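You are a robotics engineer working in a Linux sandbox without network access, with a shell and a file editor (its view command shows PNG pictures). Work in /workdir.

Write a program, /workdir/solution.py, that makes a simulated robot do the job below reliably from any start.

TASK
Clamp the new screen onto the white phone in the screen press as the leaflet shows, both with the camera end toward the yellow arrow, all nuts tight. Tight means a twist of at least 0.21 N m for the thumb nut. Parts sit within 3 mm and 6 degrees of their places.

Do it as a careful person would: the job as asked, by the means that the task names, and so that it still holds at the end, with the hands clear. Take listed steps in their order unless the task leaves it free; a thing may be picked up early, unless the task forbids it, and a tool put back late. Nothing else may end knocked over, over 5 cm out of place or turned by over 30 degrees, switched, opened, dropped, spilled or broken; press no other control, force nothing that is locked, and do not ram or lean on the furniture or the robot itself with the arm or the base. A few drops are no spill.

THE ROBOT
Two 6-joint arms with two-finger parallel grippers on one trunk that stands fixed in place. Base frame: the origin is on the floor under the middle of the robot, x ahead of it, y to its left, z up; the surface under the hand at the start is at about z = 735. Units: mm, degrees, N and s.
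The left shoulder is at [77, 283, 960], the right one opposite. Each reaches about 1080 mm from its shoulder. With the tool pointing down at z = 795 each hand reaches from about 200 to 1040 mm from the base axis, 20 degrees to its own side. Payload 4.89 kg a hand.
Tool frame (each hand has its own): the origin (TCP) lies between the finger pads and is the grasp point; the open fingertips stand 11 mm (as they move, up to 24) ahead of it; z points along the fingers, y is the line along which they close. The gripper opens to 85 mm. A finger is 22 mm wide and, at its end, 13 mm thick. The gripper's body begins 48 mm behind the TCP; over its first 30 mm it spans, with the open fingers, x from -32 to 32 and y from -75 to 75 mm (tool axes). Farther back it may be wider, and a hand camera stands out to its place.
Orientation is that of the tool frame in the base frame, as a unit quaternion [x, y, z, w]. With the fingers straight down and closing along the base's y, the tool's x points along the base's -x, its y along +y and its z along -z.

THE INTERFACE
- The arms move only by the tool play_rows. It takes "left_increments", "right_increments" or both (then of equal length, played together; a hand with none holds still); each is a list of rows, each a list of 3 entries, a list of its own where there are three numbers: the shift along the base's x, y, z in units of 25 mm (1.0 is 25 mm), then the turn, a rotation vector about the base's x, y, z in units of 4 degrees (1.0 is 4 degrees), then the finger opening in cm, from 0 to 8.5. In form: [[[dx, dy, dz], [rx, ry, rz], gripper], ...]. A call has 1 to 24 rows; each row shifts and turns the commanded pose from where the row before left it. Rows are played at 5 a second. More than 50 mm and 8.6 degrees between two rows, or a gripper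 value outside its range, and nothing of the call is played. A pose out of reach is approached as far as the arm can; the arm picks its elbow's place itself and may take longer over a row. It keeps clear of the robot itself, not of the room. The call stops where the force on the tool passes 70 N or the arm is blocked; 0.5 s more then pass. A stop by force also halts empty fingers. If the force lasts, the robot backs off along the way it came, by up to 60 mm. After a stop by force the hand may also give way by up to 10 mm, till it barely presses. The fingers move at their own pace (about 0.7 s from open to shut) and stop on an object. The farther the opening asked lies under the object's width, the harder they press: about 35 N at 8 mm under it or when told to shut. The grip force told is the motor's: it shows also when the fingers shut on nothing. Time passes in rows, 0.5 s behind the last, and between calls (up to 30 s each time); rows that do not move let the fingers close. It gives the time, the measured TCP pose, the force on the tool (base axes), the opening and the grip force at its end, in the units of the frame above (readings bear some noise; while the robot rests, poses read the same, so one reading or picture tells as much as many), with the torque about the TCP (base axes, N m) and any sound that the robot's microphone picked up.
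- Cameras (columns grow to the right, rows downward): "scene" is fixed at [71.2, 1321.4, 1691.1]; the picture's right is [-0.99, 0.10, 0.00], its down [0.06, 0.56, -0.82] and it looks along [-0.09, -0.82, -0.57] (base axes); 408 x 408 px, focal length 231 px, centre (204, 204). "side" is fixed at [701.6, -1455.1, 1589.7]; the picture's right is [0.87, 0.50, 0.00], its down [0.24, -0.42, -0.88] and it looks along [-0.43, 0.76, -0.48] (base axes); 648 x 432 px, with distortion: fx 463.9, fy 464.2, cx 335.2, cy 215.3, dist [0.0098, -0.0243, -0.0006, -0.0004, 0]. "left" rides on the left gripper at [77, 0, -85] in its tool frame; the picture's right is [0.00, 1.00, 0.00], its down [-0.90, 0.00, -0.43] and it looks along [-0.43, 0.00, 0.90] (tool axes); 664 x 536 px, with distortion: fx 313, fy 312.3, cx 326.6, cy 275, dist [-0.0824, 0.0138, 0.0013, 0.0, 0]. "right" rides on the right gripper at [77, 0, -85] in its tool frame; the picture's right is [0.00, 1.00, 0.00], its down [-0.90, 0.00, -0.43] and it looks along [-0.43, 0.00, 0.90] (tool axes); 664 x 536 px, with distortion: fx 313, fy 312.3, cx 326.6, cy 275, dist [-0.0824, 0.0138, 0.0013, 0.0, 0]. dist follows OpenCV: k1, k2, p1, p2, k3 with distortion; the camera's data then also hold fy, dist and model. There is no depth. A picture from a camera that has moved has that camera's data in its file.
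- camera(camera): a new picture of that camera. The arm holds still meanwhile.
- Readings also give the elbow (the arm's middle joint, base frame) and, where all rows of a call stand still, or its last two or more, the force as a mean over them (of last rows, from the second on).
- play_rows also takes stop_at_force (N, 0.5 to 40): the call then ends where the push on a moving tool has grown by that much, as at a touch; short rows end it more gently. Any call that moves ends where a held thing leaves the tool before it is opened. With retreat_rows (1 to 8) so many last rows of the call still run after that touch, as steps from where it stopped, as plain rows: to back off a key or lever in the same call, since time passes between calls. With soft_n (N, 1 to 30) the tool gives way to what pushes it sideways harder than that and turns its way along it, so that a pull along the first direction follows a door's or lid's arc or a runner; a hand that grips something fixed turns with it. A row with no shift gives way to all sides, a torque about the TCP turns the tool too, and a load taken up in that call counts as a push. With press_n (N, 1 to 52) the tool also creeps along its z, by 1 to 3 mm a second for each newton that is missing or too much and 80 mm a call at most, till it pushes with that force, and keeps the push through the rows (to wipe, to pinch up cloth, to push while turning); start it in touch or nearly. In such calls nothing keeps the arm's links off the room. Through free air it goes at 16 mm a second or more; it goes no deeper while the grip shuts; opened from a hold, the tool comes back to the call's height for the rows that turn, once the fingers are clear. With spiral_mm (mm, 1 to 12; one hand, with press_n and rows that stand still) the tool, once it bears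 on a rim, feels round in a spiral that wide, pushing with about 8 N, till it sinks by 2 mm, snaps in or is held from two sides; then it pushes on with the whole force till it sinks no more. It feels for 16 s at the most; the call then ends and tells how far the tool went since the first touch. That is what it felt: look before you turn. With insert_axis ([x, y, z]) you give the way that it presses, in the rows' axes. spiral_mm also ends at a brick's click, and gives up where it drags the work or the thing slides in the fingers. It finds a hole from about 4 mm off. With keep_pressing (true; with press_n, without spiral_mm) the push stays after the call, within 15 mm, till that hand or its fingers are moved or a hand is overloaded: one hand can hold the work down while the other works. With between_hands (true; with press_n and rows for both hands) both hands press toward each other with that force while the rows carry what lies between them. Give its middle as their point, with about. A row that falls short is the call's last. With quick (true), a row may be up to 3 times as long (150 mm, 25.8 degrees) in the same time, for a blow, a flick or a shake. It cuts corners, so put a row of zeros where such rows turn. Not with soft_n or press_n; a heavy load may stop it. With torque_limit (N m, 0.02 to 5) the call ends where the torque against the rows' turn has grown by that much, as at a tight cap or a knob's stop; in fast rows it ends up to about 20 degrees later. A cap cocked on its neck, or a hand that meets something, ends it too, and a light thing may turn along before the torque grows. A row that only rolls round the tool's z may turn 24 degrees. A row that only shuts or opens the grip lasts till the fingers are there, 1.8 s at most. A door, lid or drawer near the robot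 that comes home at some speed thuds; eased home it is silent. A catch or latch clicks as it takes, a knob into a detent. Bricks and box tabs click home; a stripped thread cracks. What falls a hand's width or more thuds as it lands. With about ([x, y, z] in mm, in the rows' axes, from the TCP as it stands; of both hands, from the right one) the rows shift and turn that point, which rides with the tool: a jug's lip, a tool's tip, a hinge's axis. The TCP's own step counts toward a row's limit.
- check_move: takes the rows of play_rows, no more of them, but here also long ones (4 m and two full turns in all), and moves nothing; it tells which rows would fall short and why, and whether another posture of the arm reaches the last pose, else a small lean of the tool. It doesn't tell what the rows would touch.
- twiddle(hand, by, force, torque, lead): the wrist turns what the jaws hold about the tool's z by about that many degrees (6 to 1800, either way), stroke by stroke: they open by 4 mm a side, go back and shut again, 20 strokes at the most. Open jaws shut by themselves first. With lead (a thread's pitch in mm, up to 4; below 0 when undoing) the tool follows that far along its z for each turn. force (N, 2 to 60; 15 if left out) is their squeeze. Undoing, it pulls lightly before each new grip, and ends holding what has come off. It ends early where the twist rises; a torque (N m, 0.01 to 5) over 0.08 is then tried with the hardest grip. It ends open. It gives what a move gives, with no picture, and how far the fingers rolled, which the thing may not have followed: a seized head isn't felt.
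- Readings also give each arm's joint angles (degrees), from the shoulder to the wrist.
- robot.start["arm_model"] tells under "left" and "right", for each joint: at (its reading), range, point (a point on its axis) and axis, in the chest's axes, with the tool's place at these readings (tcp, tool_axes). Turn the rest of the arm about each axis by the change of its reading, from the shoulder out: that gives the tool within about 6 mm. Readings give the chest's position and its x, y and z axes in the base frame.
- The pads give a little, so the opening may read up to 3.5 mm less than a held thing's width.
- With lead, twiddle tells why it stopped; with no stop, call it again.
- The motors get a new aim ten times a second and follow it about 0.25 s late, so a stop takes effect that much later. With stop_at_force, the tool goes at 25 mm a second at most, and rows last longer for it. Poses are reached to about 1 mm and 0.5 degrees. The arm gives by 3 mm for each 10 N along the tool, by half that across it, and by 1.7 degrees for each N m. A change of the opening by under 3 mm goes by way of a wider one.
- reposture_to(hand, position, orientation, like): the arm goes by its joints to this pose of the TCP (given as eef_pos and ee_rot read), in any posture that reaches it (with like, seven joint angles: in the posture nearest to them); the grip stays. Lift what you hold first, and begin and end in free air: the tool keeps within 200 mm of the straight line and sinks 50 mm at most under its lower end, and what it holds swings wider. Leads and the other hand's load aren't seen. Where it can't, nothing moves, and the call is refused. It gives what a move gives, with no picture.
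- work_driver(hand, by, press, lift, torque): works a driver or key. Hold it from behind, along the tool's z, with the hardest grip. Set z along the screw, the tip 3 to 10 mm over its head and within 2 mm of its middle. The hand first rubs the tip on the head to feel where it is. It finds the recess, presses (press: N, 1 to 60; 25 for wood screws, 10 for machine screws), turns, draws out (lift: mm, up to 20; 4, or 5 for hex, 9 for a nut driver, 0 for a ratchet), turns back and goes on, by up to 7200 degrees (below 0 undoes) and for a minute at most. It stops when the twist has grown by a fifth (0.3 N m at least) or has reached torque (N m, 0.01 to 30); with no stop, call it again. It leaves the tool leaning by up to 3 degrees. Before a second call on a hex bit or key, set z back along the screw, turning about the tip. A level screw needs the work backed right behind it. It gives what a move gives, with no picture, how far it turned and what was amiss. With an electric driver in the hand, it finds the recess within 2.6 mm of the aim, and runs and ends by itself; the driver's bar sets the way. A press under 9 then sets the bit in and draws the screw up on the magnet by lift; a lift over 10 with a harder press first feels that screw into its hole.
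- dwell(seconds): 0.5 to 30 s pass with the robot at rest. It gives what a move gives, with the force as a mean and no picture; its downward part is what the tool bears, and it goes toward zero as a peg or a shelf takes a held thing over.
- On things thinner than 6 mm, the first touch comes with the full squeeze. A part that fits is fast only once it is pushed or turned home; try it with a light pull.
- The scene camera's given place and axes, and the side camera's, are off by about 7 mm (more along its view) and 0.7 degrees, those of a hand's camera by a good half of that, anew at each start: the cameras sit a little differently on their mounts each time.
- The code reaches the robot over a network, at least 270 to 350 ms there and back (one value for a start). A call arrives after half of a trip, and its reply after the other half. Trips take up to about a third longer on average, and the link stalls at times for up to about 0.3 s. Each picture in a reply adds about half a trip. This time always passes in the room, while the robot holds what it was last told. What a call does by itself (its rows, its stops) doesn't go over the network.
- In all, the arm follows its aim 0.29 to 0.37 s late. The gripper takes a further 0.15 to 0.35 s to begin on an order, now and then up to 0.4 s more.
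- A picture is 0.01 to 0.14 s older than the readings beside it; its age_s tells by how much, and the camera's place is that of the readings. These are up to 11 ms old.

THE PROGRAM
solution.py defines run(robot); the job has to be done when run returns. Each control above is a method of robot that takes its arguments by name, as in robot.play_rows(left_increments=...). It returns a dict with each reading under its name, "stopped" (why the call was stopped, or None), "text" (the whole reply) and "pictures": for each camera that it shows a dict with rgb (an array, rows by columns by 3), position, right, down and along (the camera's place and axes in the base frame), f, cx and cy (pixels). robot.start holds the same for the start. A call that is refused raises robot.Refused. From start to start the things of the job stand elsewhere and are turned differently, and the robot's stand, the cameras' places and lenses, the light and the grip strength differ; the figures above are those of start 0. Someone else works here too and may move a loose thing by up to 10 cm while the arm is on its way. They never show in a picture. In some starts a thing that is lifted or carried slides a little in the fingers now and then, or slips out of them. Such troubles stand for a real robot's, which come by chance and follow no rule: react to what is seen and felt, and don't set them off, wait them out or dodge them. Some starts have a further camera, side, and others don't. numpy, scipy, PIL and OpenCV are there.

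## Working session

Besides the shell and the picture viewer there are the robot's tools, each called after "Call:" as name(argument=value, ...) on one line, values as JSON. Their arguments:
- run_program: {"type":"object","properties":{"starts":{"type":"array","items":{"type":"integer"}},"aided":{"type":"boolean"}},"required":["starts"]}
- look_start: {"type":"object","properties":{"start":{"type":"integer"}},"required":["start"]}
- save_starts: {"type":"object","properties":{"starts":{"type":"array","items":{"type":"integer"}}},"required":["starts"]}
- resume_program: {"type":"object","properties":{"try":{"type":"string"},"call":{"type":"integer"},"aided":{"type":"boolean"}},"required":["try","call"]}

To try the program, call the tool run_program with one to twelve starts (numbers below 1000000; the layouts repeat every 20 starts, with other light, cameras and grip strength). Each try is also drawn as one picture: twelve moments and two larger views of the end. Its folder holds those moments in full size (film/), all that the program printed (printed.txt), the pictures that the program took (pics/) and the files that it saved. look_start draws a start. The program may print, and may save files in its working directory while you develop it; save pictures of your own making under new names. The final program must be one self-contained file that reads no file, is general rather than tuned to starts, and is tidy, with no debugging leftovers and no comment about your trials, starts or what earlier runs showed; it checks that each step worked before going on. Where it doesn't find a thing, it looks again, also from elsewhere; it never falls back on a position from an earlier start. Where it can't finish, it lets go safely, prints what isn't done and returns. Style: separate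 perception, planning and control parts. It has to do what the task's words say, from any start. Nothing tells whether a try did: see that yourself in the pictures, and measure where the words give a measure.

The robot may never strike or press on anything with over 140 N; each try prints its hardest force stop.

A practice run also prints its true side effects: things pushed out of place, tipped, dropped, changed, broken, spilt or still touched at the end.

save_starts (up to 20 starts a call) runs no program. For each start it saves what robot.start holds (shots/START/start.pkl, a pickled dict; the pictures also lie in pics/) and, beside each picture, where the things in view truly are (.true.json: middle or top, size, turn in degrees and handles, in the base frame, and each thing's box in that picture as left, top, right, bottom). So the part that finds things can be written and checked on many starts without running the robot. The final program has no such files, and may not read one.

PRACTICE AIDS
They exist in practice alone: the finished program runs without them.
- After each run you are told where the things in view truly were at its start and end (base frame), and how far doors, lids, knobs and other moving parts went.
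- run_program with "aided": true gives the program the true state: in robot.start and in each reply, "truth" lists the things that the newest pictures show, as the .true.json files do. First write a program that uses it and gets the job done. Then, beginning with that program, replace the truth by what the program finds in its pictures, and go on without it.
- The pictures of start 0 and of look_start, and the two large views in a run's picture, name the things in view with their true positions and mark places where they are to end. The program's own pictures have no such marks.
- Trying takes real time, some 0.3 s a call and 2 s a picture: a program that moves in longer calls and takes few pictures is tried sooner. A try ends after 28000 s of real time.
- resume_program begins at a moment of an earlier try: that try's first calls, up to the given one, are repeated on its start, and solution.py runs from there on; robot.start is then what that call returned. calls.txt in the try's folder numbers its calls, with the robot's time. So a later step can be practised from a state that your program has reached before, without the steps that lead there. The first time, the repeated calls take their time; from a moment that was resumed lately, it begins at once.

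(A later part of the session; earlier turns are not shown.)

Call:
run_program(starts=[160,161,162,163,164,165,166,170,171,173,178,179])

```text
start 160: the program ran to its end; ended at 1666 s after 539 calls; force stops 0; side effects: none; picture: runs/029_start160/film.png
truly, at the start (base frame, mm): screen press base middle [433.0, 14.0, 774.0], turned -82.0 degrees; red rubber bed middle [598.0, 200.0, 746.0], turned 90.0 degrees; white phone body middle [599.0, 58.0, 748.0], turned 2.0 degrees; new screen middle [605.0, 0.0, 745.0], turned -90.0 degrees; yellow rubber pad middle [618.0, -63.0, 747.0], turned -104.0 degrees; pressure plate middle [623.0, -183.0, 749.0], turned 106.0 degrees; cross bar middle [435.0, 211.0, 741.0], turned -99.0 degrees; cross bar middle [443.0, 143.0, 741.0], turned -102.0 degrees; rubber buffer middle [310.0, -113.0, 743.0], turned 109.0 degrees; rubber buffer middle [657.0, 125.0, 743.0], turned -123.0 degrees; rubber buffer middle [522.0, -102.0, 743.0], turned -63.0 degrees; rubber buffer middle [448.0, -183.0, 743.0], turned -50.0 degrees; thumb nut middle [326.0, 138.0, 744.0], turned -88.0 degrees; thumb nut middle [371.0, -108.0, 744.0], turned -73.0 degrees; thumb nut middle [427.0, -128.0, 744.0], turned -59.0 degrees; thumb nut middle [352.0, -172.0, 744.0], turned -12.0 degrees
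truly, at the end (base frame, mm): screen press base middle [432.0, 15.0, 774.0], turned -82.0 degrees; red rubber bed middle [433.0, 15.0, 753.0], turned 98.0 degrees; white phone body middle [432.0, 15.0, 757.0], turned -81.0 degrees; new screen middle [433.0, 15.0, 761.0], turned -82.0 degrees; yellow rubber pad middle [433.0, 15.0, 765.0], turned -82.0 degrees; pressure plate middle [432.0, 15.0, 772.0], turned 98.0 degrees; cross bar middle [397.0, 10.0, 781.0], turned -172.0 degrees; cross bar middle [467.0, 20.0, 781.0], turned -172.0 degrees; rubber buffer middle [390.0, 55.0, 791.0], turned 63.0 degrees; rubber buffer middle [475.0, -25.0, 791.0], turned -155.0 degrees; rubber buffer middle [461.0, 66.0, 791.0], turned -59.0 degrees; rubber buffer middle [403.0, -36.0, 792.0], turned -43.0 degrees; thumb nut middle [390.0, 55.0, 804.0], turned -83.0 degrees; thumb nut middle [461.0, 66.0, 804.0], turned 173.0 degrees; thumb nut middle [403.0, -36.0, 805.0], turned -84.0 degrees; thumb nut middle [474.0, -26.0, 804.0], turned -121.0 degrees
Setback with the buffer: the fingers did not close on the buffer
The screen is clamped onto the phone and all four nuts are tight.

start 161: the program ran to its end; ended at 2483 s after 965 calls; force stops 0; side effects: none; picture: runs/029_start161/film.png
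truly, at the start (base frame, mm): screen press base middle [420.0, -110.0, 774.0], turned -90.0 degrees; red rubber bed middle [647.0, 117.0, 743.0], turned 76.0 degrees; white phone body middle [637.0, -3.0, 747.0], turned -94.0 degrees; new screen middle [605.0, -100.0, 745.0], turned -92.0 degrees; yellow rubber pad middle [596.0, -138.0, 747.0], turned -83.0 degrees; pressure plate middle [581.0, -256.0, 748.0], turned -90.0 degrees; cross bar middle [435.0, 118.0, 741.0], turned -89.0 degrees; cross bar middle [435.0, 56.0, 741.0], turned -93.0 degrees; rubber buffer middle [469.0, -241.0, 743.0], turned -39.0 degrees; rubber buffer middle [320.0, -6.0, 743.0], turned -27.0 degrees; rubber buffer middle [350.0, 119.0, 743.0], turned -108.0 degrees; rubber buffer middle [522.0, 23.0, 743.0], turned 38.0 degrees; thumb nut middle [624.0, -324.0, 744.0], turned -69.0 degrees; thumb nut middle [402.0, -267.0, 744.0], turned 18.0 degrees; thumb nut middle [418.0, -354.0, 743.0], turned 52.0 degrees; thumb nut middle [352.0, -294.0, 744.0], turned -100.0 degrees
truly, at the end (base frame, mm): screen press base middle [419.0, -110.0, 774.0], turned -90.0 degrees; red rubber bed middle [420.0, -110.0, 753.0], turned 90.0 degrees; white phone body middle [420.0, -110.0, 759.0], turned -90.0 degrees; new screen middle [420.0, -110.0, 763.0], turned -90.0 degrees; yellow rubber pad middle [419.0, -110.0, 766.0], turned -90.0 degrees; pressure plate middle [420.0, -110.0, 774.0], turned -90.0 degrees; cross bar middle [384.0, -111.0, 783.0], turned 0.0 degrees; cross bar middle [456.0, -110.0, 783.0], turned 0.0 degrees; rubber buffer middle [384.0, -157.0, 793.0], turned -20.0 degrees; rubber buffer middle [383.0, -65.0, 793.0], turned -25.0 degrees; rubber buffer middle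 [456.0, -157.0, 793.0], turned -109.0 degrees; rubber buffer middle [455.0, -64.0, 793.0], turned -9.0 degrees; thumb nut middle [383.0, -156.0, 807.0], turned -156.0 degrees; thumb nut middle [433.0, -148.0, 764.0], turned -1.0 degrees; thumb nut middle [455.0, -156.0, 807.0], turned 4.0 degrees; thumb nut middle [455.0, -64.0, 807.0], turned 174.0 degrees
Setback with the red bed: the fingers did not get down beside the red bed
Setback with the thumb nut: the thumb nut slipped out of the fingers
Setback with the thumb nut: it is not to be found within reach
Setback with the thumb nut: it is not to be found within reach
Setback with the thumb nut: it is not to be found within reach
Setback with the thumb nut: it is not to be found within reach
Setback with the thumb nut: it is not to be found within reach
Setback with the thumb nut: it is not to be found within reach
Setback with the thumb nut: it is not to be found within reach
Setback with the thumb nut: it is not to be found within reach
Stopped: no success with the thumb nut in 8 attempts. Not done: fit the thumb nut, tighten the nuts.

start 162: the program ran to its end; ended at 2146 s after 692 calls; force stops 0; side effects: none; picture: runs/029_start162/film.png
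truly, at the start (base frame, mm): screen press base middle [316.0, -23.0, 774.0], turned -88.0 degrees; red rubber bed middle [458.0, 182.0, 747.0], turned 89.0 degrees; white phone body middle [583.0, 167.0, 740.0], turned -2.0 degrees; new screen middle [506.0, 12.0, 745.0], turned -93.0 degrees; yellow rubber pad middle [469.0, -70.0, 747.0], turned 158.0 degrees; pressure plate middle [466.0, -205.0, 748.0], turned -88.0 degrees; cross bar middle [415.0, 225.0, 741.0], turned 177.0 degrees; cross bar middle [294.0, 194.0, 741.0], turned 81.0 degrees; thumb nut middle [283.0, -149.0, 744.0], turned -135.0 degrees; thumb nut middle [558.0, -72.0, 744.0], turned -131.0 degrees; thumb nut middle [225.0, -143.0, 744.0], turned -32.0 degrees; thumb nut middle [285.0, -204.0, 744.0], turned -138.0 degrees; label feeder middle [416.0, -335.0, 772.0], turned -90.0 degrees; address label middle [373.0, -335.0, 810.0], turned -90.0 degrees; leaflet middle [748.0, 1.0, 868.0], turned -85.0 degrees; black tray middle [535.0, 396.0, 746.0], turned -90.0 degrees
truly, at the end (base frame, mm): screen press base middle [316.0, -22.0, 774.0], turned -88.0 degrees; red rubber bed middle [316.0, -23.0, 753.0], turned 92.0 degrees; white phone body middle [316.0, -22.0, 757.0], turned -88.0 degrees; new screen middle [316.0, -22.0, 761.0], turned -88.0 degrees; yellow rubber pad middle [316.0, -22.0, 765.0], turned -88.0 degrees; pressure plate middle [316.0, -22.0, 772.0], turned -88.0 degrees; cross bar middle [280.0, -24.0, 781.0], turned -179.0 degrees; cross bar middle [352.0, -21.0, 781.0], turned 2.0 degrees; rubber buffer middle [350.0, 25.0, 791.0], turned -133.0 degrees; rubber buffer middle [281.0, -70.0, 792.0], turned -69.0 degrees; rubber buffer middle [279.0, 22.0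, 791.0], turned -166.0 degrees; thumb nut middle [350.0, 25.0, 804.0], turned 94.0 degrees; thumb nut middle [353.0, -67.0, 804.0], turned 45.0 degrees; thumb nut middle [278.0, 22.0, 804.0], turned 115.0 degrees; thumb nut middle [281.0, -69.0, 805.0], turned -124.0 degrees; brown mailer right front ear middle [272.0, -772.0, 738.0], turned to -0.0 degrees (shut 90.0, open 0.0)
truly, parts that move: brown mailer right front ear turns from 90 (shut) to 0 (open) degrees: -0 at the start, -0 to -0 on the way, -0 at the end; brown mailer left inner wall turns from 90 (shut) to 0 (open) degrees: -0 at the start, -0 to -0 on the way, -0 at the end
Setback with the phone: the phone slipped out of the fingers
Setback with the pressure plate: the fingers did not get down beside the pressure plate
The screen is clamped onto the phone and all four nuts are tight.

start 163: the program ran to its end; ended at 1583 s after 485 calls; force stops 0; side effects: none; picture: runs/029_start163/film.png
truly, at the start (base frame, mm): screen press base middle [382.0, 18.0, 774.0], turned -93.0 degrees; red rubber bed middle [469.0, 204.0, 744.0], turned 155.0 degrees; white phone body middle [607.0, 87.0, 745.0], turned 90.0 degrees; new screen middle [555.0, 0.0, 745.0], turned -90.0 degrees; yellow rubber pad middle [589.0, -78.0, 746.0], turned -78.0 degrees; pressure plate middle [617.0, -241.0, 745.0], turned 4.0 degrees; cross bar middle [323.0, 243.0, 741.0], turned 45.0 degrees; cross bar middle [375.0, 163.0, 741.0], turned -90.0 degrees; rubber buffer middle [367.0, 125.0, 743.0], turned -111.0 degrees; rubber buffer middle [319.0, -143.0, 743.0], turned 75.0 degrees; rubber buffer middle [515.0, -154.0, 743.0], turned 54.0 degrees; rubber buffer middle [509.0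, 56.0, 743.0], turned -74.0 degrees; thumb nut middle [367.0, -165.0, 744.0], turned 30.0 degrees; thumb nut middle [427.0, -237.0, 744.0], turned 45.0 degrees; thumb nut middle [388.0, -92.0, 744.0], turned 83.0 degrees; thumb nut middle [310.0, -204.0, 744.0], turned -124.0 degrees
truly, at the end (base frame, mm): screen press base middle [382.0, 17.0, 774.0], turned -93.0 degrees; red rubber bed middle [382.0, 18.0, 753.0], turned 87.0 degrees; white phone body middle [381.0, 17.0, 757.0], turned -93.0 degrees; new screen middle [382.0, 17.0, 761.0], turned -93.0 degrees; yellow rubber pad middle [382.0, 17.0, 765.0], turned -93.0 degrees; pressure plate middle [381.0, 17.0, 772.0], turned -93.0 degrees; cross bar middle [418.0, 15.0, 781.0], turned -4.0 degrees; cross bar middle [346.0, 19.0, 781.0], turned -3.0 degrees; rubber buffer middle [420.0, 61.0, 791.0], turned -114.0 degrees; rubber buffer middle [414.0, -30.0, 791.0], turned 69.0 degrees; rubber buffer middle [349.0, 66.0, 791.0], turned 6.0 degrees; rubber buffer middle [342.0, -26.0, 792.0], turned -61.0 degrees; thumb nut middle [343.0, -26.0, 805.0], turned 47.0 degrees; thumb nut middle [348.0, 66.0, 804.0], turned -170.0 degrees; thumb nut middle [420.0, 61.0, 804.0], turned -52.0 degrees; thumb nut middle [415.0, -31.0, 804.0], turned -175.0 degrees
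The screen is clamped onto the phone and all four nuts are tight.

start 164: the program ran to its end; ended at 1658 s after 507 calls; force stops 0; side effects: none; picture: runs/029_start164/film.png
truly, at the start (base frame, mm): screen press base middle [395.0, -38.0, 774.0], turned -97.0 degrees; red rubber bed middle [555.0, 130.0, 747.0], turned -90.0 degrees; white phone body middle [586.0, 34.0, 747.0], turned -63.0 degrees; new screen middle [349.0, 125.0, 746.0], turned 93.0 degrees; yellow rubber pad middle [603.0, -251.0, 744.0], turned -33.0 degrees; pressure plate middle [400.0, -259.0, 742.0], turned 99.0 degrees; cross bar middle [374.0, 161.0, 741.0], turned -85.0 degrees; cross bar middle [375.0, 113.0, 741.0], turned -90.0 degrees; rubber buffer middle [562.0, 188.0, 743.0], turned 136.0 degrees; rubber buffer middle [432.0, -174.0, 743.0], turned -69.0 degrees; rubber buffer middle [333.0, 64.0, 743.0], turned 12.0 degrees; thumb nut middle [535.0, -94.0, 744.0], turned -98.0 degrees; thumb nut middle [511.0, -284.0, 744.0], turned 98.0 degrees; thumb nut middle [365.0, -181.0, 744.0], turned 21.0 degrees; thumb nut middle [259.0, -48.0, 743.0], turned 148.0 degrees; leaflet middle [817.0, -52.0, 868.0], turned -92.0 degrees
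truly, at the end (base frame, mm): screen press base middle [394.0, -39.0, 774.0], turned -98.0 degrees; red rubber bed middle [394.0, -39.0, 753.0], turned -98.0 degrees; white phone body middle [395.0, -39.0, 757.0], turned -98.0 degrees; new screen middle [394.0, -38.0, 761.0], turned -98.0 degrees; yellow rubber pad middle [394.0, -39.0, 765.0], turned -98.0 degrees; pressure plate middle [394.0, -39.0, 772.0], turned 82.0 degrees; cross bar middle [429.0, -43.0, 781.0], turned -7.0 degrees; cross bar middle [359.0, -34.0, 781.0], turned -8.0 degrees; rubber buffer middle [364.0, 11.0, 791.0], turned 116.0 degrees; rubber buffer middle [353.0, -80.0, 792.0], turned -46.0 degrees; rubber buffer middle [436.0, 3.0, 791.0], turned 4.0 degrees; thumb nut middle [352.0, -79.0, 805.0], turned 85.0 degrees; thumb nut middle [424.0, -89.0, 804.0], turned -38.0 degrees; thumb nut middle [436.0, 2.0, 804.0], turned -102.0 degrees; thumb nut middle [365.0, 12.0, 804.0], turned -14.0 degrees; brown mailer right front ear middle [322.0, -822.0, 738.0], turned to -0.0 degrees (shut 90.0, open 0.0)
truly, parts that move: brown mailer right front ear turns from 90 (shut) to 0 (open) degrees: -0 at the start, -0 to -0 on the way, -0 at the end
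Setback with the cross bar: the fingers did not close on the cross bar
The screen is clamped onto the phone and all four nuts are tight.

start 165: the program ran to its end; ended at 2259 s after 768 calls; force stops 0; side effects: none; picture: runs/029_start165/film.png
truly, at the start (base frame, mm): screen press base middle [377.0, -50.0, 774.0], turned -90.0 degrees; red rubber bed middle [555.0, 130.0, 747.0], turned -90.0 degrees; white phone body middle [554.0, 44.0, 747.0], turned -98.0 degrees; new screen middle [555.0, -50.0, 745.0], turned -90.0 degrees; yellow rubber pad middle [601.0, -73.0, 748.0], turned -87.0 degrees; pressure plate middle [638.0, -252.0, 742.0], turned -164.0 degrees; cross bar middle [348.0, 200.0, 741.0], turned 140.0 degrees; cross bar middle [407.0, 83.0, 741.0], turned 79.0 degrees; rubber buffer middle [439.0, 197.0, 743.0], turned -142.0 degrees; thumb nut middle [434.0, -198.0, 744.0], turned -112.0 degrees; thumb nut middle [307.0, -219.0, 744.0], turned 173.0 degrees; thumb nut middle [370.0, -240.0, 744.0], turned 155.0 degrees; thumb nut middle [508.0, -116.0, 744.0], turned 87.0 degrees; label feeder middle [466.0, -385.0, 772.0], turned -90.0 degrees; address label middle [423.0, -385.0, 810.0], turned -90.0 degrees; leaflet middle [801.0, -68.0, 868.0], turned -91.0 degrees
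truly, at the end (base frame, mm): screen press base middle [377.0, -50.0, 774.0], turned -90.0 degrees; red rubber bed middle [377.0, -50.0, 753.0], turned 90.0 degrees; white phone body middle [377.0, -50.0, 757.0], turned -90.0 degrees; new screen middle [377.0, -50.0, 761.0], turned -90.0 degrees; yellow rubber pad middle [376.0, -50.0, 765.0], turned 90.0 degrees; pressure plate middle [377.0, -50.0, 772.0], turned 90.0 degrees; cross bar middle [412.0, -50.0, 781.0], turned 180.0 degrees; cross bar middle [342.0, -50.0, 781.0], turned 180.0 degrees; rubber buffer middle [412.0, -97.0, 791.0], turned -165.0 degrees; thumb nut middle [413.0, -4.0, 804.0], turned 148.0 degrees; thumb nut middle [413.0, -96.0, 804.0], turned 125.0 degrees; thumb nut middle [341.0, -96.0, 804.0], turned 115.0 degrees; thumb nut middle [341.0, -4.0, 804.0], turned -21.0 degrees; brown mailer right front ear middle [322.0, -822.0, 738.0], turned to -0.0 degrees (shut 90.0, open 0.0); brown mailer front wall middle [321.0, -710.0, 738.0], turned to 0.0 degrees (shut 90.0, open 0.0); mended green phone middle [350.0, -1010.0, 743.0], turned -90.0 degrees
truly, parts that move: brown mailer left inner wall turns from 90 (shut) to 0 (open) degrees: -0 at the start, -0 to -0 on the way, -0 at the end; brown mailer right front ear turns from 90 (shut) to 0 (open) degrees: -0 at the start, -0 to -0 on the way, -0 at the end; brown mailer front wall turns from 90 (shut) to 0 (open) degrees: 0 at the start, 0 to 0 on the way, 0 at the end
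Setback with the red bed: the red bed slipped out of the fingers
Setback with the red bed: the red bed slipped out of the fingers
Setback with the red bed: it is not to be found within reach
The screen is clamped onto the phone and all four nuts are tight.

start 166: the program ran to its end; ended at 1768 s after 637 calls; force stops 0; side effects: none; picture: runs/029_start166/film.png
truly, at the start (base frame, mm): screen press base middle [369.0, -75.0, 774.0], turned -87.0 degrees; red rubber bed middle [497.0, 99.0, 746.0], turned 79.0 degrees; white phone body middle [540.0, -105.0, 747.0], turned -95.0 degrees; new screen middle [328.0, 93.0, 746.0], turned -60.0 degrees; yellow rubber pad middle [418.0, -225.0, 743.0], turned -88.0 degrees; pressure plate middle [555.0, -267.0, 747.0], turned -10.0 degrees; cross bar middle [292.0, 119.0, 741.0], turned -90.0 degrees; cross bar middle [323.0, 73.0, 741.0], turned -89.0 degrees; rubber buffer middle [228.0, -17.0, 743.0], turned 34.0 degrees; rubber buffer middle [553.0, 0.0, 743.0], turned -120.0 degrees; rubber buffer middle [231.0, 65.0, 743.0], turned 86.0 degrees; rubber buffer middle [600.0, -168.0, 742.0], turned -38.0 degrees; thumb nut middle [315.0, -220.0, 744.0], turned -62.0 degrees; thumb nut middle [339.0, -340.0, 744.0], turned 46.0 degrees; thumb nut middle [493.0, 10.0, 744.0], turned 36.0 degrees; thumb nut middle [259.0, -271.0, 744.0], turned 56.0 degrees
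truly, at the end (base frame, mm): screen press base middle [369.0, -76.0, 774.0], turned -87.0 degrees; red rubber bed middle [368.0, -76.0, 753.0], turned 92.0 degrees; white phone body middle [369.0, -76.0, 757.0], turned -88.0 degrees; new screen middle [369.0, -76.0, 761.0], turned -87.0 degrees; yellow rubber pad middle [369.0, -76.0, 765.0], turned -87.0 degrees; pressure plate middle [368.0, -76.0, 772.0], turned -87.0 degrees; cross bar middle [404.0, -74.0, 781.0], turned 2.0 degrees; cross bar middle [333.0, -77.0, 781.0], turned 3.0 degrees; rubber buffer middle [334.0, -124.0, 792.0], turned 79.0 degrees; rubber buffer middle [330.0, -32.0, 791.0], turned -115.0 degrees; rubber buffer middle [402.0, -28.0, 791.0], turned 132.0 degrees; rubber buffer middle [406.0, -120.0, 791.0], turned 8.0 degrees; thumb nut middle [335.0, -123.0, 805.0], turned -51.0 degrees; thumb nut middle [331.0, -31.0, 804.0], turned -180.0 degrees; thumb nut middle [402.0, -28.0, 804.0], turned -101.0 degrees; thumb nut middle [406.0, -120.0, 804.0], turned -39.0 degrees
Setback with the phone: the phone slipped out of the fingers
The screen is clamped onto the phone and all four nuts are tight.

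start 170: the program ran to its end; ended at 1769 s after 554 calls; force stops 0; side effects: none; picture: runs/029_start170/film.png
truly, at the start (base frame, mm): screen press base middle [412.0, -8.0, 774.0], turned -89.0 degrees; red rubber bed middle [405.0, 222.0, 747.0], turned -3.0 degrees; white phone body middle [544.0, 120.0, 745.0], turned 92.0 degrees; new screen middle [605.0, 0.0, 745.0], turned -90.0 degrees; yellow rubber pad middle [606.0, -17.0, 748.0], turned 104.0 degrees; pressure plate middle [662.0, -244.0, 745.0], turned 27.0 degrees; cross bar middle [424.0, 218.0, 741.0], turned -85.0 degrees; cross bar middle [637.0, 216.0, 741.0], turned -132.0 degrees; rubber buffer middle [325.0, -109.0, 743.0], turned 45.0 degrees; rubber buffer middle [327.0, 110.0, 743.0], turned -126.0 degrees; rubber buffer middle [694.0, 65.0, 743.0], turned -145.0 degrees; rubber buffer middle [424.0, 117.0, 743.0], turned -118.0 degrees; thumb nut middle [513.0, -131.0, 744.0], turned -6.0 degrees; thumb nut middle [398.0, -130.0, 744.0], turned 98.0 degrees; thumb nut middle [592.0, -129.0, 744.0], turned 42.0 degrees; thumb nut middle [483.0, -191.0, 744.0], turned -111.0 degrees
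truly, at the end (base frame, mm): screen press base middle [412.0, -8.0, 774.0], turned -89.0 degrees; red rubber bed middle [411.0, -8.0, 753.0], turned 91.0 degrees; white phone body middle [411.0, -8.0, 757.0], turned -89.0 degrees; new screen middle [412.0, -8.0, 761.0], turned -89.0 degrees; yellow rubber pad middle [412.0, -8.0, 765.0], turned 91.0 degrees; pressure plate middle [412.0, -8.0, 772.0], turned 91.0 degrees; cross bar middle [448.0, -8.0, 781.0], turned 1.0 degrees; cross bar middle [376.0, -8.0, 781.0], turned 1.0 degrees; rubber buffer middle [448.0, -53.0, 791.0], turned 91.0 degrees; rubber buffer middle [376.0, -54.0, 791.0], turned -59.0 degrees; rubber buffer middle [375.0, 37.0, 791.0], turned -85.0 degrees; rubber buffer middle [446.0, 38.0, 791.0], turned -131.0 degrees; thumb nut middle [376.0, -55.0, 804.0], turned -53.0 degrees; thumb nut middle [447.0, 38.0, 804.0], turned -49.0 degrees; thumb nut middle [375.0, 37.0, 804.0], turned -88.0 degrees; thumb nut middle [448.0, -54.0, 804.0], turned 152.0 degrees
Setback with the cross bar: the cross bar slipped out of the fingers
The screen is clamped onto the phone and all four nuts are tight.

start 171: the program ran to its end; ended at 1759 s after 559 calls; force stops 0; side effects: none; picture: runs/029_start171/film.png
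truly, at the start (base frame, mm): screen press base middle [339.0, 34.0, 774.0], turned -77.0 degrees; red rubber bed middle [316.0, 172.0, 748.0], turned -79.0 degrees; white phone body middle [521.0, 145.0, 747.0], turned -116.0 degrees; new screen middle [530.0, -2.0, 745.0], turned 78.0 degrees; yellow rubber pad middle [520.0, -31.0, 748.0], turned -141.0 degrees; pressure plate middle [499.0, -161.0, 749.0], turned 108.0 degrees; cross bar middle [325.0, 215.0, 741.0], turned -90.0 degrees; cross bar middle [325.0, 163.0, 741.0], turned -90.0 degrees; rubber buffer middle [227.0, 252.0, 743.0], turned -176.0 degrees; rubber buffer middle [219.0, 151.0, 743.0], turned -93.0 degrees; rubber buffer middle [211.0, 109.0, 743.0], turned -47.0 degrees; rubber buffer middle [416.0, 209.0, 743.0], turned 50.0 degrees; thumb nut middle [394.0, -92.0, 744.0], turned 14.0 degrees; thumb nut middle [331.0, -113.0, 744.0], turned 120.0 degrees; thumb nut middle [366.0, -178.0, 744.0], turned 101.0 degrees; thumb nut middle [269.0, -217.0, 744.0], turned 39.0 degrees
truly, at the end (base frame, mm): screen press base middle [338.0, 34.0, 774.0], turned -77.0 degrees; red rubber bed middle [338.0, 34.0, 753.0], turned -77.0 degrees; white phone body middle [338.0, 34.0, 757.0], turned -77.0 degrees; new screen middle [338.0, 34.0, 761.0], turned -77.0 degrees; yellow rubber pad middle [338.0, 34.0, 765.0], turned -77.0 degrees; pressure plate middle [338.0, 34.0, 772.0], turned 103.0 degrees; cross bar middle [373.0, 43.0, 781.0], turned -167.0 degrees; cross bar middle [302.0, 26.0, 781.0], turned -167.0 degrees; rubber buffer middle [293.0, 71.0, 791.0], turned -84.0 degrees; rubber buffer middle [313.0, -19.0, 792.0], turned -159.0 degrees; rubber buffer middle [383.0,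 -2.0, 791.0], turned -95.0 degrees; rubber buffer middle [363.0, 87.0, 791.0], turned 31.0 degrees; thumb nut middle [313.0, -18.0, 805.0], turned -9.0 degrees; thumb nut middle [363.0, 87.0, 804.0], turned 14.0 degrees; thumb nut middle [384.0, -2.0, 804.0], turned 12.0 degrees; thumb nut middle [293.0, 71.0, 804.0], turned -144.0 degrees
The screen is clamped onto the phone and all four nuts are tight.

start 173: the program ran to its end; ended at 1687 s after 514 calls; force stops 0; side effects: none; picture: runs/029_start173/film.png
truly, at the start (base frame, mm): screen press base middle [390.0, -42.0, 774.0], turned -91.0 degrees; red rubber bed middle [502.0, 155.0, 744.0], turned -60.0 degrees; white phone body middle [555.0, 40.0, 747.0], turned -90.0 degrees; new screen middle [555.0, -50.0, 745.0], turned -90.0 degrees; yellow rubber pad middle [574.0, -120.0, 746.0], turned 87.0 degrees; pressure plate middle [572.0, -243.0, 749.0], turned 63.0 degrees; cross bar middle [375.0, 165.0, 741.0], turned -90.0 degrees; cross bar middle [354.0, 96.0, 741.0], turned -86.0 degrees; rubber buffer middle [257.0, 72.0, 742.0], turned 145.0 degrees; rubber buffer middle [292.0, 156.0, 743.0], turned 172.0 degrees; rubber buffer middle [304.0, -194.0, 743.0], turned 6.0 degrees; rubber buffer middle [443.0, 62.0, 743.0], turned 17.0 degrees; thumb nut middle [316.0, -146.0, 744.0], turned 15.0 degrees; thumb nut middle [372.0, -231.0, 744.0], turned -38.0 degrees; thumb nut middle [428.0, -153.0, 744.0], turned -17.0 degrees; thumb nut middle [446.0, -206.0, 744.0], turned -102.0 degrees
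truly, at the end (base frame, mm): screen press base middle [389.0, -41.0, 774.0], turned -91.0 degrees; red rubber bed middle [389.0, -42.0, 753.0], turned -91.0 degrees; white phone body middle [389.0, -41.0, 757.0], turned -91.0 degrees; new screen middle [389.0, -41.0, 761.0], turned -91.0 degrees; yellow rubber pad middle [389.0, -41.0, 765.0], turned 89.0 degrees; pressure plate middle [389.0, -41.0, 772.0], turned 89.0 degrees; cross bar middle [424.0, -42.0, 781.0], turned -1.0 degrees; cross bar middle [354.0, -40.0, 781.0], turned -1.0 degrees; rubber buffer middle [354.0, 5.0, 791.0], turned -154.0 degrees; rubber buffer middle [424.0, -88.0, 791.0], turned -162.0 degrees; rubber buffer middle [426.0, 4.0, 791.0], turned 21.0 degrees; rubber buffer middle [352.0, -86.0, 792.0], turned 18.0 degrees; thumb nut middle [426.0, 4.0, 804.0], turned -139.0 degrees; thumb nut middle [354.0, 5.0, 804.0], turned 161.0 degrees; thumb nut middle [352.0, -87.0, 804.0], turned -33.0 degrees; thumb nut middle [424.0, -88.0, 804.0], turned -180.0 degrees
Setback with the cross bar: the fingers did not close on the cross bar
The screen is clamped onto the phone and all four nuts are tight.

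start 178: the program ran to its end; ended at 1946 s after 656 calls; force stops 0; side effects: none; picture: runs/029_start178/film.png
truly, at the start (base frame, mm): screen press base middle [325.0, 58.0, 774.0], turned 92.0 degrees; red rubber bed middle [493.0, 270.0, 745.0], turned -91.0 degrees; white phone body middle [560.0, 166.0, 745.0], turned -78.0 degrees; new screen middle [523.0, 99.0, 742.0], turned -88.0 degrees; yellow rubber pad middle [582.0, -128.0, 739.0], turned -15.0 degrees; pressure plate middle [354.0, -105.0, 742.0], turned -105.0 degrees; cross bar middle [394.0, 261.0, 741.0], turned -92.0 degrees; cross bar middle [331.0, 212.0, 741.0], turned -90.0 degrees; rubber buffer middle [276.0, 165.0, 743.0], turned -60.0 degrees; rubber buffer middle [538.0, -12.0, 743.0], turned -171.0 degrees; rubber buffer middle [590.0, 274.0, 743.0], turned -171.0 degrees; rubber buffer middle [440.0, 197.0, 743.0], turned -66.0 degrees; thumb nut middle [250.0, -62.0, 744.0], turned -132.0 degrees; thumb nut middle [344.0, -182.0, 744.0], turned 101.0 degrees; thumb nut middle [224.0, -202.0, 744.0], turned 134.0 degrees; thumb nut middle [471.0, -178.0, 744.0], turned -164.0 degrees
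truly, at the end (base frame, mm): screen press base middle [324.0, 58.0, 774.0], turned 93.0 degrees; red rubber bed middle [324.0, 58.0, 753.0], turned -87.0 degrees; white phone body middle [324.0, 58.0, 757.0], turned 93.0 degrees; new screen middle [324.0, 58.0, 761.0], turned 93.0 degrees; yellow rubber pad middle [324.0, 58.0, 765.0], turned 93.0 degrees; pressure plate middle [324.0, 58.0, 772.0], turned -87.0 degrees; cross bar middle [360.0, 59.0, 781.0], turned -177.0 degrees; cross bar middle [289.0, 56.0, 781.0], turned -177.0 degrees; rubber buffer middle [290.0, 10.0, 791.0], turned -86.0 degrees; rubber buffer middle [286.0, 102.0, 791.0], turned -153.0 degrees; rubber buffer middle [362.0, 14.0, 791.0], turned 150.0 degrees; rubber buffer middle [357.0, 106.0, 792.0], turned -79.0 degrees; thumb nut middle [358.0, 106.0, 805.0], turned -158.0 degrees; thumb nut middle [290.0, 10.0, 804.0], turned -68.0 degrees; thumb nut middle [362.0, 14.0, 804.0], turned -115.0 degrees; thumb nut middle [286.0, 102.0, 804.0], turned 4.0 degrees
Setback with the red bed: the red bed slipped out of the fingers
Setback with the red bed: the red bed does not go into its place
The screen is clamped onto the phone and all four nuts are tight.

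start 179: the program ran to its end; ended at 1974 s after 634 calls; force stops 0; side effects: none; picture: runs/029_start179/film.png
truly, at the start (base frame, mm): screen press base middle [627.0, 0.0, 774.0], turned -90.0 degrees; red rubber bed middle [781.0, 150.0, 745.0], turned -102.0 degrees; white phone body middle [757.0, 8.0, 749.0], turned 179.0 degrees; new screen middle [805.0, 11.0, 745.0], turned -90.0 degrees; yellow rubber pad middle [830.0, -59.0, 748.0], turned 1.0 degrees; pressure plate middle [798.0, -177.0, 749.0], turned -90.0 degrees; cross bar middle [634.0, 227.0, 741.0], turned -69.0 degrees; cross bar middle [625.0, 163.0, 741.0], turned -90.0 degrees; rubber buffer middle [557.0, 121.0, 743.0], turned -151.0 degrees; rubber buffer middle [602.0, 99.0, 743.0], turned -93.0 degrees; rubber buffer middle [503.0, -67.0, 742.0], turned -70.0 degrees; rubber buffer middle [509.0, 149.0, 743.0], turned -60.0 degrees; thumb nut middle [581.0, -172.0, 744.0], turned -36.0 degrees; thumb nut middle [679.0, -180.0, 744.0], turned 90.0 degrees; thumb nut middle [644.0, -135.0, 744.0], turned -88.0 degrees; thumb nut middle [534.0, -233.0, 744.0], turned -71.0 degrees
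truly, at the end (base frame, mm): screen press base middle [627.0, 0.0, 774.0], turned -90.0 degrees; red rubber bed middle [627.0, 0.0, 753.0], turned -90.0 degrees; white phone body middle [627.0, 0.0, 757.0], turned -90.0 degrees; new screen middle [627.0, 0.0, 761.0], turned -90.0 degrees; yellow rubber pad middle [627.0, 0.0, 765.0], turned 90.0 degrees; pressure plate middle [627.0, 0.0, 772.0], turned -90.0 degrees; cross bar middle [591.0, -1.0, 781.0], turned 0.0 degrees; cross bar middle [663.0, 0.0, 781.0], turned 0.0 degrees; rubber buffer middle [591.0, -46.0, 792.0], turned -150.0 degrees; rubber buffer middle [663.0, 46.0, 791.0], turned -57.0 degrees; rubber buffer middle [663.0, -46.0, 791.0], turned -37.0 degrees; rubber buffer middle [591.0, 46.0, 791.0], turned -19.0 degrees; thumb nut middle [663.0, -46.0, 804.0], turned -120.0 degrees; thumb nut middle [591.0, -46.0, 805.0], turned -56.0 degrees; thumb nut middle [663.0, 46.0, 804.0], turned 123.0 degrees; thumb nut middle [591.0, 46.0, 804.0], turned 147.0 degrees
truly, parts that move: brown mailer front wall turns from 90 (shut) to 0 (open) degrees: 0 at the start, 0 to 0 on the way, 0 at the end
Setback with the red bed: the fingers did not get down beside the red bed
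The screen is clamped onto the phone and all four nuts are tight.
```

```bash
cd /workdir/runs/029_start161; grep -h HARD ../029_*/log.txt | head; n=$(grep -n "nut slipped" log.txt | head -1 | cut -d: -f1); sed -n "$((n-6)),$((n+50))p" log.txt | cut -c1-240
```

```text
== fit_nut thumb nut #442 t=1212.8
  hover pic76 thumb nut (402.1,-267.4,750.9) y0.3 t0.6 h36 tilt0 Grasp c0.9
    glance pic76 n=4
  Grasp thumb nut (402.0,-267.3,750.9) y0.3 t0.6 q1.00 h36 [ 0.    0.   11.25] tilt0 open38 depth12.7 cost0.9
  [down dz=[-0.67 -0.64  0.78]] #450 t=1230.6 (402.9,-267.4,761.4) y-143.9 t0.1 F[-0.3 -0.4  0.1] w=38.3 g=0.0  ['head pan, tilt: [-11.3, 56.6]']
  [picked] #452 t=1235.0 (401.5,-267.3,771.6) y-143.9 t0.2 F[ 0.1  0.  -1.3] w=25.6 g=42.3  ['head pan, tilt: [-11.3, 56.6]']
!! SETBACK #454 pic76 q[0.92, 1.0, 1.0, 1.0] the thumb nut slipped out of the fingers
  [TAKE STOCK] #454 t=1238.9 (454.8,-65.6,847.7) y-144.0 t0.5 F[-0.6 -0.7  0.4] w=19.8 g=0.2 stopped in row 10 (right hand): the held thing left the tool; the commanded pose is now the measured one ['head pan, tilt: [-11.3, 56.6]']
  silhouette thumb nut (16.1,-30.4,41.1) y125.6 t37.2 down=False q0.63 -> (435.6,-140.4,792.1) y125.7 t37.2 down=False q0.60
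  survey right pic83 press (419.5,-110.1,750.9) y0.1 t0.0 mount [ 1.02  0.56  2.74 -0.08  0.34 -0.11] unexpl 0
      thumb  (351.5,-294.1,750.9) y-9.2 t1.0 q1.00; thumb  (623.2,-324.2,751.0) y-14.3 t1.1 q1.00; thumb  (417.3,-355.0,750.4) y-0.9 t9.5 q0.98; thumb  (435.6,-140.4,792.1) y125.7 t37.2 q0.60
  hover pic84 thumb nut (435.6,-140.4,792.1) y125.7 t37.2 h97 tilt15 Push c5.2
    glance pic84 n=4
  Push thumb nut (435.6,-140.4,792.1) y125.7 t37.2 q0.60 h97 [-27.78  -3.47  -0.  ] tilt15 open0 depth7.0 cost5.2
  [down dz=[ 0.04 -0.32  0.2 ]] #485 t=1299.7 (464.1,-135.4,818.4) y-82.7 t15.3 F[-0.2 -0.6  0.1] w=0.1 g=33.6  ['head pan, tilt: [-11.3, 56.6]']
  [shoved] #489 t=1308.3 (438.9,-138.6,863.2) y-83.0 t15.3 F[ 0.4 -0.3 -0.9] w=85.3 g=0.1  ['head pan, tilt: [-11.3, 56.6]']
  silhouette thumb nut (13.7,-33.2,13.8) y-158.1 t84.6 down=False q0.28 -> None
  survey right pic91 press (419.4,-110.2,750.9) y0.2 t0.0 mount [ 1.02  0.56  2.74 -0.08  0.34 -0.11] unexpl 0
      thumb  (351.5,-294.2,750.9) y-9.3 t1.0 q1.00; thumb  (623.3,-324.2,750.9) y-14.4 t1.1 q0.99; thumb  (417.4,-355.3,750.3) y-0.8 t9.5 q0.98
  hover pic92 thumb nut (351.5,-294.2,750.9) y-9.3 t1.0 h27 tilt0 Grasp c0.9
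    glance pic92 n=3
  Grasp thumb nut (351.3,-294.6,750.9) y-9.3 t1.0 q1.00 h27 [ 0.    0.   11.25] tilt0 open38 depth12.7 cost0.9
  [down dz=[-0.45 -0.88  0.67]] #520 t=1371.2 (352.1,-295.2,761.5) y-153.3 t0.3 F[-0.5 -0.8  0.1] w=38.0 g=0.0  ['head pan, tilt: [-11.3, 56.6]']
  [picked] #522 t=1375.1 (351.7,-294.3,771.9) y-153.3 t0.3 F[ 0.1  0.5 -0.7] w=27.9 g=39.0  ['head pan, tilt: [-11.3, 56.6]']
  aim pic93 held [ 0.16  0.16 10.59] d[ 0.1   0.27 -0.01][0.12 0.31 0.35] q[1.0, 0.88] dpress [-0.61  0.74  0.  ]
    settle n=6 [ 0.21 -0.39 -0.47]
  [  touch10 left 8.9] #532 t=1390.7 (455.0,-63.9,830.0) y-144.3 t0.3 F[-1.  -0.4 -0.3] w=27.1 g=38.0 stopped in row 7 (right hand): the force on the tool changed ['head pan, tilt: [-11.3, 56.6]']
  [pushed [ 0.11 -0.49  6.43]] #532 t=1390.7 (455.0,-63.9,830.0) y-144.3 t0.3 F[-1.  -0.4 -0.3] w=27.1 g=38.0 stopped in row 7 (right hand): the force on the tool changed ['head pan, tilt: [-11.3, 56.6]']
  [twiddle 1541 0.08 T[0.0, 0.01, -0.01]] #533 t=1459.8 (455.2,-63.7,827.3) y56.7 t0.2 F[ 0.   0.3 -0.1] w=40.8 g=0.1  ['head pan, tilt: [-11.3, 56.6]', 'fingers rolled: 1060.0', 'strokes: 7']
  [twiddle 481 0.08 T[-0.01, 0.02, -0.01]] #534 t=1500.8 (455.1,-63.6,827.0) y116.1 t0.5 F[-0.4 -0.7  0.6] w=41.1 g=0.1  ['head pan, tilt: [-11.3, 56.6]', 'fingers rolled: 481.0', 'strokes: 4']
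  seat pic94 q0.97 (0.3,0.1,-0.0) y11.7 t0.2
== fit_nut thumb nut #536 t=1502.9
  hover pic95 thumb nut (623.3,-324.2,750.9) y-14.4 t1.1 h22 tilt0 Grasp c0.9
    glance pic95 n=2
  Grasp thumb nut (623.3,-324.2,750.9) y-14.7 t1.1 q1.00 h21 [ 0.    0.   11.25] tilt0 open38 depth12.7 cost0.9
  [down dz=[ 0.29 -0.53  0.87]] #545 t=1522.4 (623.2,-324.8,761.3) y-158.8 t0.1 F[ 0.1 -0.8 -0.1] w=37.8 g=0.0  ['head pan, tilt: [-11.3, 56.6]']
  [picked] #547 t=1526.3 (622.3,-323.7,772.7) y-158.3 t0.1 F[-0.5  0.3 -0.5] w=27.9 g=40.7  ['head pan, tilt: [-11.3, 56.6]']
  aim pic96 held [-0.    0.32 10.4 ] d[-0.43  0.08  0.08][ 0.15 -0.25 -0.31] q[0.98, 1.0] dpress [ 0.21  0.64 -0.  ]
  [  touch10 left 15.7] #553 t=1536.2 (384.9,-156.1,836.5) y-142.8 t0.3 F[ 0.4 -0.4  0.8] w=27.9 g=40.2 stopped in row 4 (right hand): the force on the tool changed ['head pan, tilt: [-11.3, 56.6]']
  [pushed [ 0.24  0.08 13.17]] #553 t=1536.2 (384.9,-156.1,836.5) y-142.8 t0.3 F[ 0.4 -0.4  0.8] w=27.9 g=40.2 stopped in row 4 (right hand): the force on the tool changed ['head pan, tilt: [-11.3, 56.6]']
  aim pic97 held [ 0.    0.27 10.29] d[ 0.02 -0.04  0.11][ 0.01 -0.54 -0.44] q[1.0, 1.0] dpress [-0.14 -0.34  0.  ]
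    settle n=6 [ 0.2  -0.51 -0.29]
  [  touch10 left 15.7] #564 t=1552.0 (384.8,-156.9,836.5) y-142.6 t0.4 F[ 1.4 -0.7  1.2] w=27.9 g=40.2 stopped in row 4 (right hand): the force on the tool changed ['head pan, tilt: [-11.3, 56.6]']
  [pushed [ 0.4  -0.51 13.21]] #564 t=1552.0 (384.8,-156.9,836.5) y-142.6 t0.4 F[ 1.4 -0.7  1.2] w=27.9 g=40.2 stopped in row 4 (right hand): the force on the tool changed ['head pan, tilt: [-11.3, 56.6]']
  [spiral] #565 t=1557.7 (382.8,-156.8,829.6) y-142.6 t0.2 F[-0.2 -1.5  0.5] w=27.9 g=40.1 stopped in row 4 (right hand): it sank and bears again, or is held from two sides; the commanded pose is now the measured one ['the right tool went s
  [  touch10 left 8.8] #566 t=1559.3 (382.8,-156.8,829.6) y-142.5 t0.3 F[0.4 0.  1.3] w=27.9 g=40.5 stopped in row 4 (right hand): the force on the tool changed ['head pan, tilt: [-11.3, 56.6]']
  [pushed [-1.6  -0.41  6.31]] #566 t=1559.3 (382.8,-156.8,829.6) y-142.5 t0.3 F[0.4 0.  1.3] w=27.9 g=40.5 stopped in row 4 (right hand): the force on the tool changed ['head pan, tilt: [-11.3, 56.6]']
  [twiddle 1541 0.08 T[-0.03, -0.01, -0.02]] #567 t=1628.3 (383.3,-156.3,827.2) y48.3 t0.1 F[ 0.  -0.6  0. ] w=41.5 g=0.1  ['head pan, tilt: [-11.3, 56.6]', 'fingers rolled: 1070.0', 'strokes: 7']
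  [twiddle 471 0.08 T[0.02, 0.02, -0.01]] #568 t=1669.6 (383.3,-155.8,826.7) y118.0 t0.8 F[-0.5  0.4  0.4] w=41.5 g=0.1  ['head pan, tilt: [-11.3, 56.6]', 'fingers rolled: 471.0', 'strokes: 4']
  seat pic98 q1.00 (-0.1,-0.1,0.1) y5.7 t0.1
== fit_nut thumb nut #570 t=1671.7
  hover pic99 thumb nut (417.0,-355.2,750.3) y-0.9 t9.5 h-1 tilt9 Grasp c2.3
    glance pic99 n=1
  Grasp thumb nut (417.3,-354.9,750.4) y-0.9 t9.5 q1.00 h-1 [ 0.    0.   13.11] tilt9 open38 depth10.8 cost2.3
  [down dz=[-0.21  0.56 -0.31]] #579 t=1689.7 (417.7,-356.6,763.7) y178.8 t9.3 F[-0.5  0.9 -0.7] w=38.8 g=0.0  ['head pan, tilt: [-11.3, 56.6]']
  [picked] #581 t=1693.6 (417.5,-356.7,773.1) y178.8 t9.3 F[ 1.1 -0.3  0.5] w=27.5 g=37.1  ['head pan, tilt: [-11.3, 56.6]']
  aim pic100 held [ 0.39  0.11 13.61] d[-0.29  0.11 -0.09][ 0.33 -0.58  0.3 ] q[1.0, 0.95] dpress [-0.65 -0.43  0.  ]
```

```bash
cd /workdir; ls; ls dev dev/src; wc -l dev/src/*; cat dev/build.sh; ls runs | tail -15
```

```text
dev
pics
runs
shots
solution.py
start0
dev:
a.txt
b.txt
base.py
build.sh
collect.py
collect2.py
cols.pkl
core0.py
dbg.py
devlib.py
diag.py
draft.py
ed.py
exp2.py
exp2b.py
exp3.py
exp4.py
exp5.py
exp6.py
exp_track.py
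geo0.py
layouts.png
layouts.py
lost.py
lost2.py
m2.py
m3.py
m_press.py
o.png
rep.sh
resume.py
sheet.py
sheet0.png
sheet1.png
sheet2.png
sheet3.png
show.py
src
src_v10
src_v12
src_v16
src_v17
src_v19
src_v20
src_v21
starts.txt
t1.py
t10.py
t11.py
t12.py
t13.py
t14.py
t15.py
t16.py
t17.py
t18.py
t2.py
t20.py
t21.py
t22.py
t23.py
t24.py
t25.py
t26.py
t27.py
t28.py
t29.py
t3.py
t30.py
t31.py
t32.py
t33.py
t34.py
t35.py
t36.py
t37.py
t38.py
t39.py
t4.py
t40.py
t41.py
t42.py
t43.py
t44.py
t45.py
t46.py
t47.py
t48.py
t49.py
t5.py
t50.py
t51.py
t52.py
t53.py
t54.py
t55.py
t56.py
t57.py
t58.py
t59.py
t6.py
t60.py
t61.py
t62.py
t63.py
t64.py
t65.py
t66.py
t67.py
t68.py
t7.py
t8.py
t9.py
v.png
v2.png
x0.npy

dev/src:
10_geometry.py
20_things.py
30_view.py
40_find.py
45_bench.py
50_plan.py
60_control.py
70_job.py
   115 dev/src/10_geometry.py
   271 dev/src/20_things.py
   158 dev/src/30_view.py
   323 dev/src/40_find.py
   250 dev/src/45_bench.py
   428 dev/src/50_plan.py
   233 dev/src/60_control.py
   437 dev/src/70_job.py
  2215 total
cd /workdir/dev; cat src/*.py "$@" > /workdir/solution.py; python -m pyflakes /workdir/solution.py 2>/dev/null; python -c "import ast;ast.parse(open('/workdir/solution.py').read())"
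027_start157
027_start158
028_start158
029_start160
029_start161
029_start162
029_start163
029_start164
029_start165
029_start166
029_start170
029_start171
029_start173
029_start178
029_start179
```

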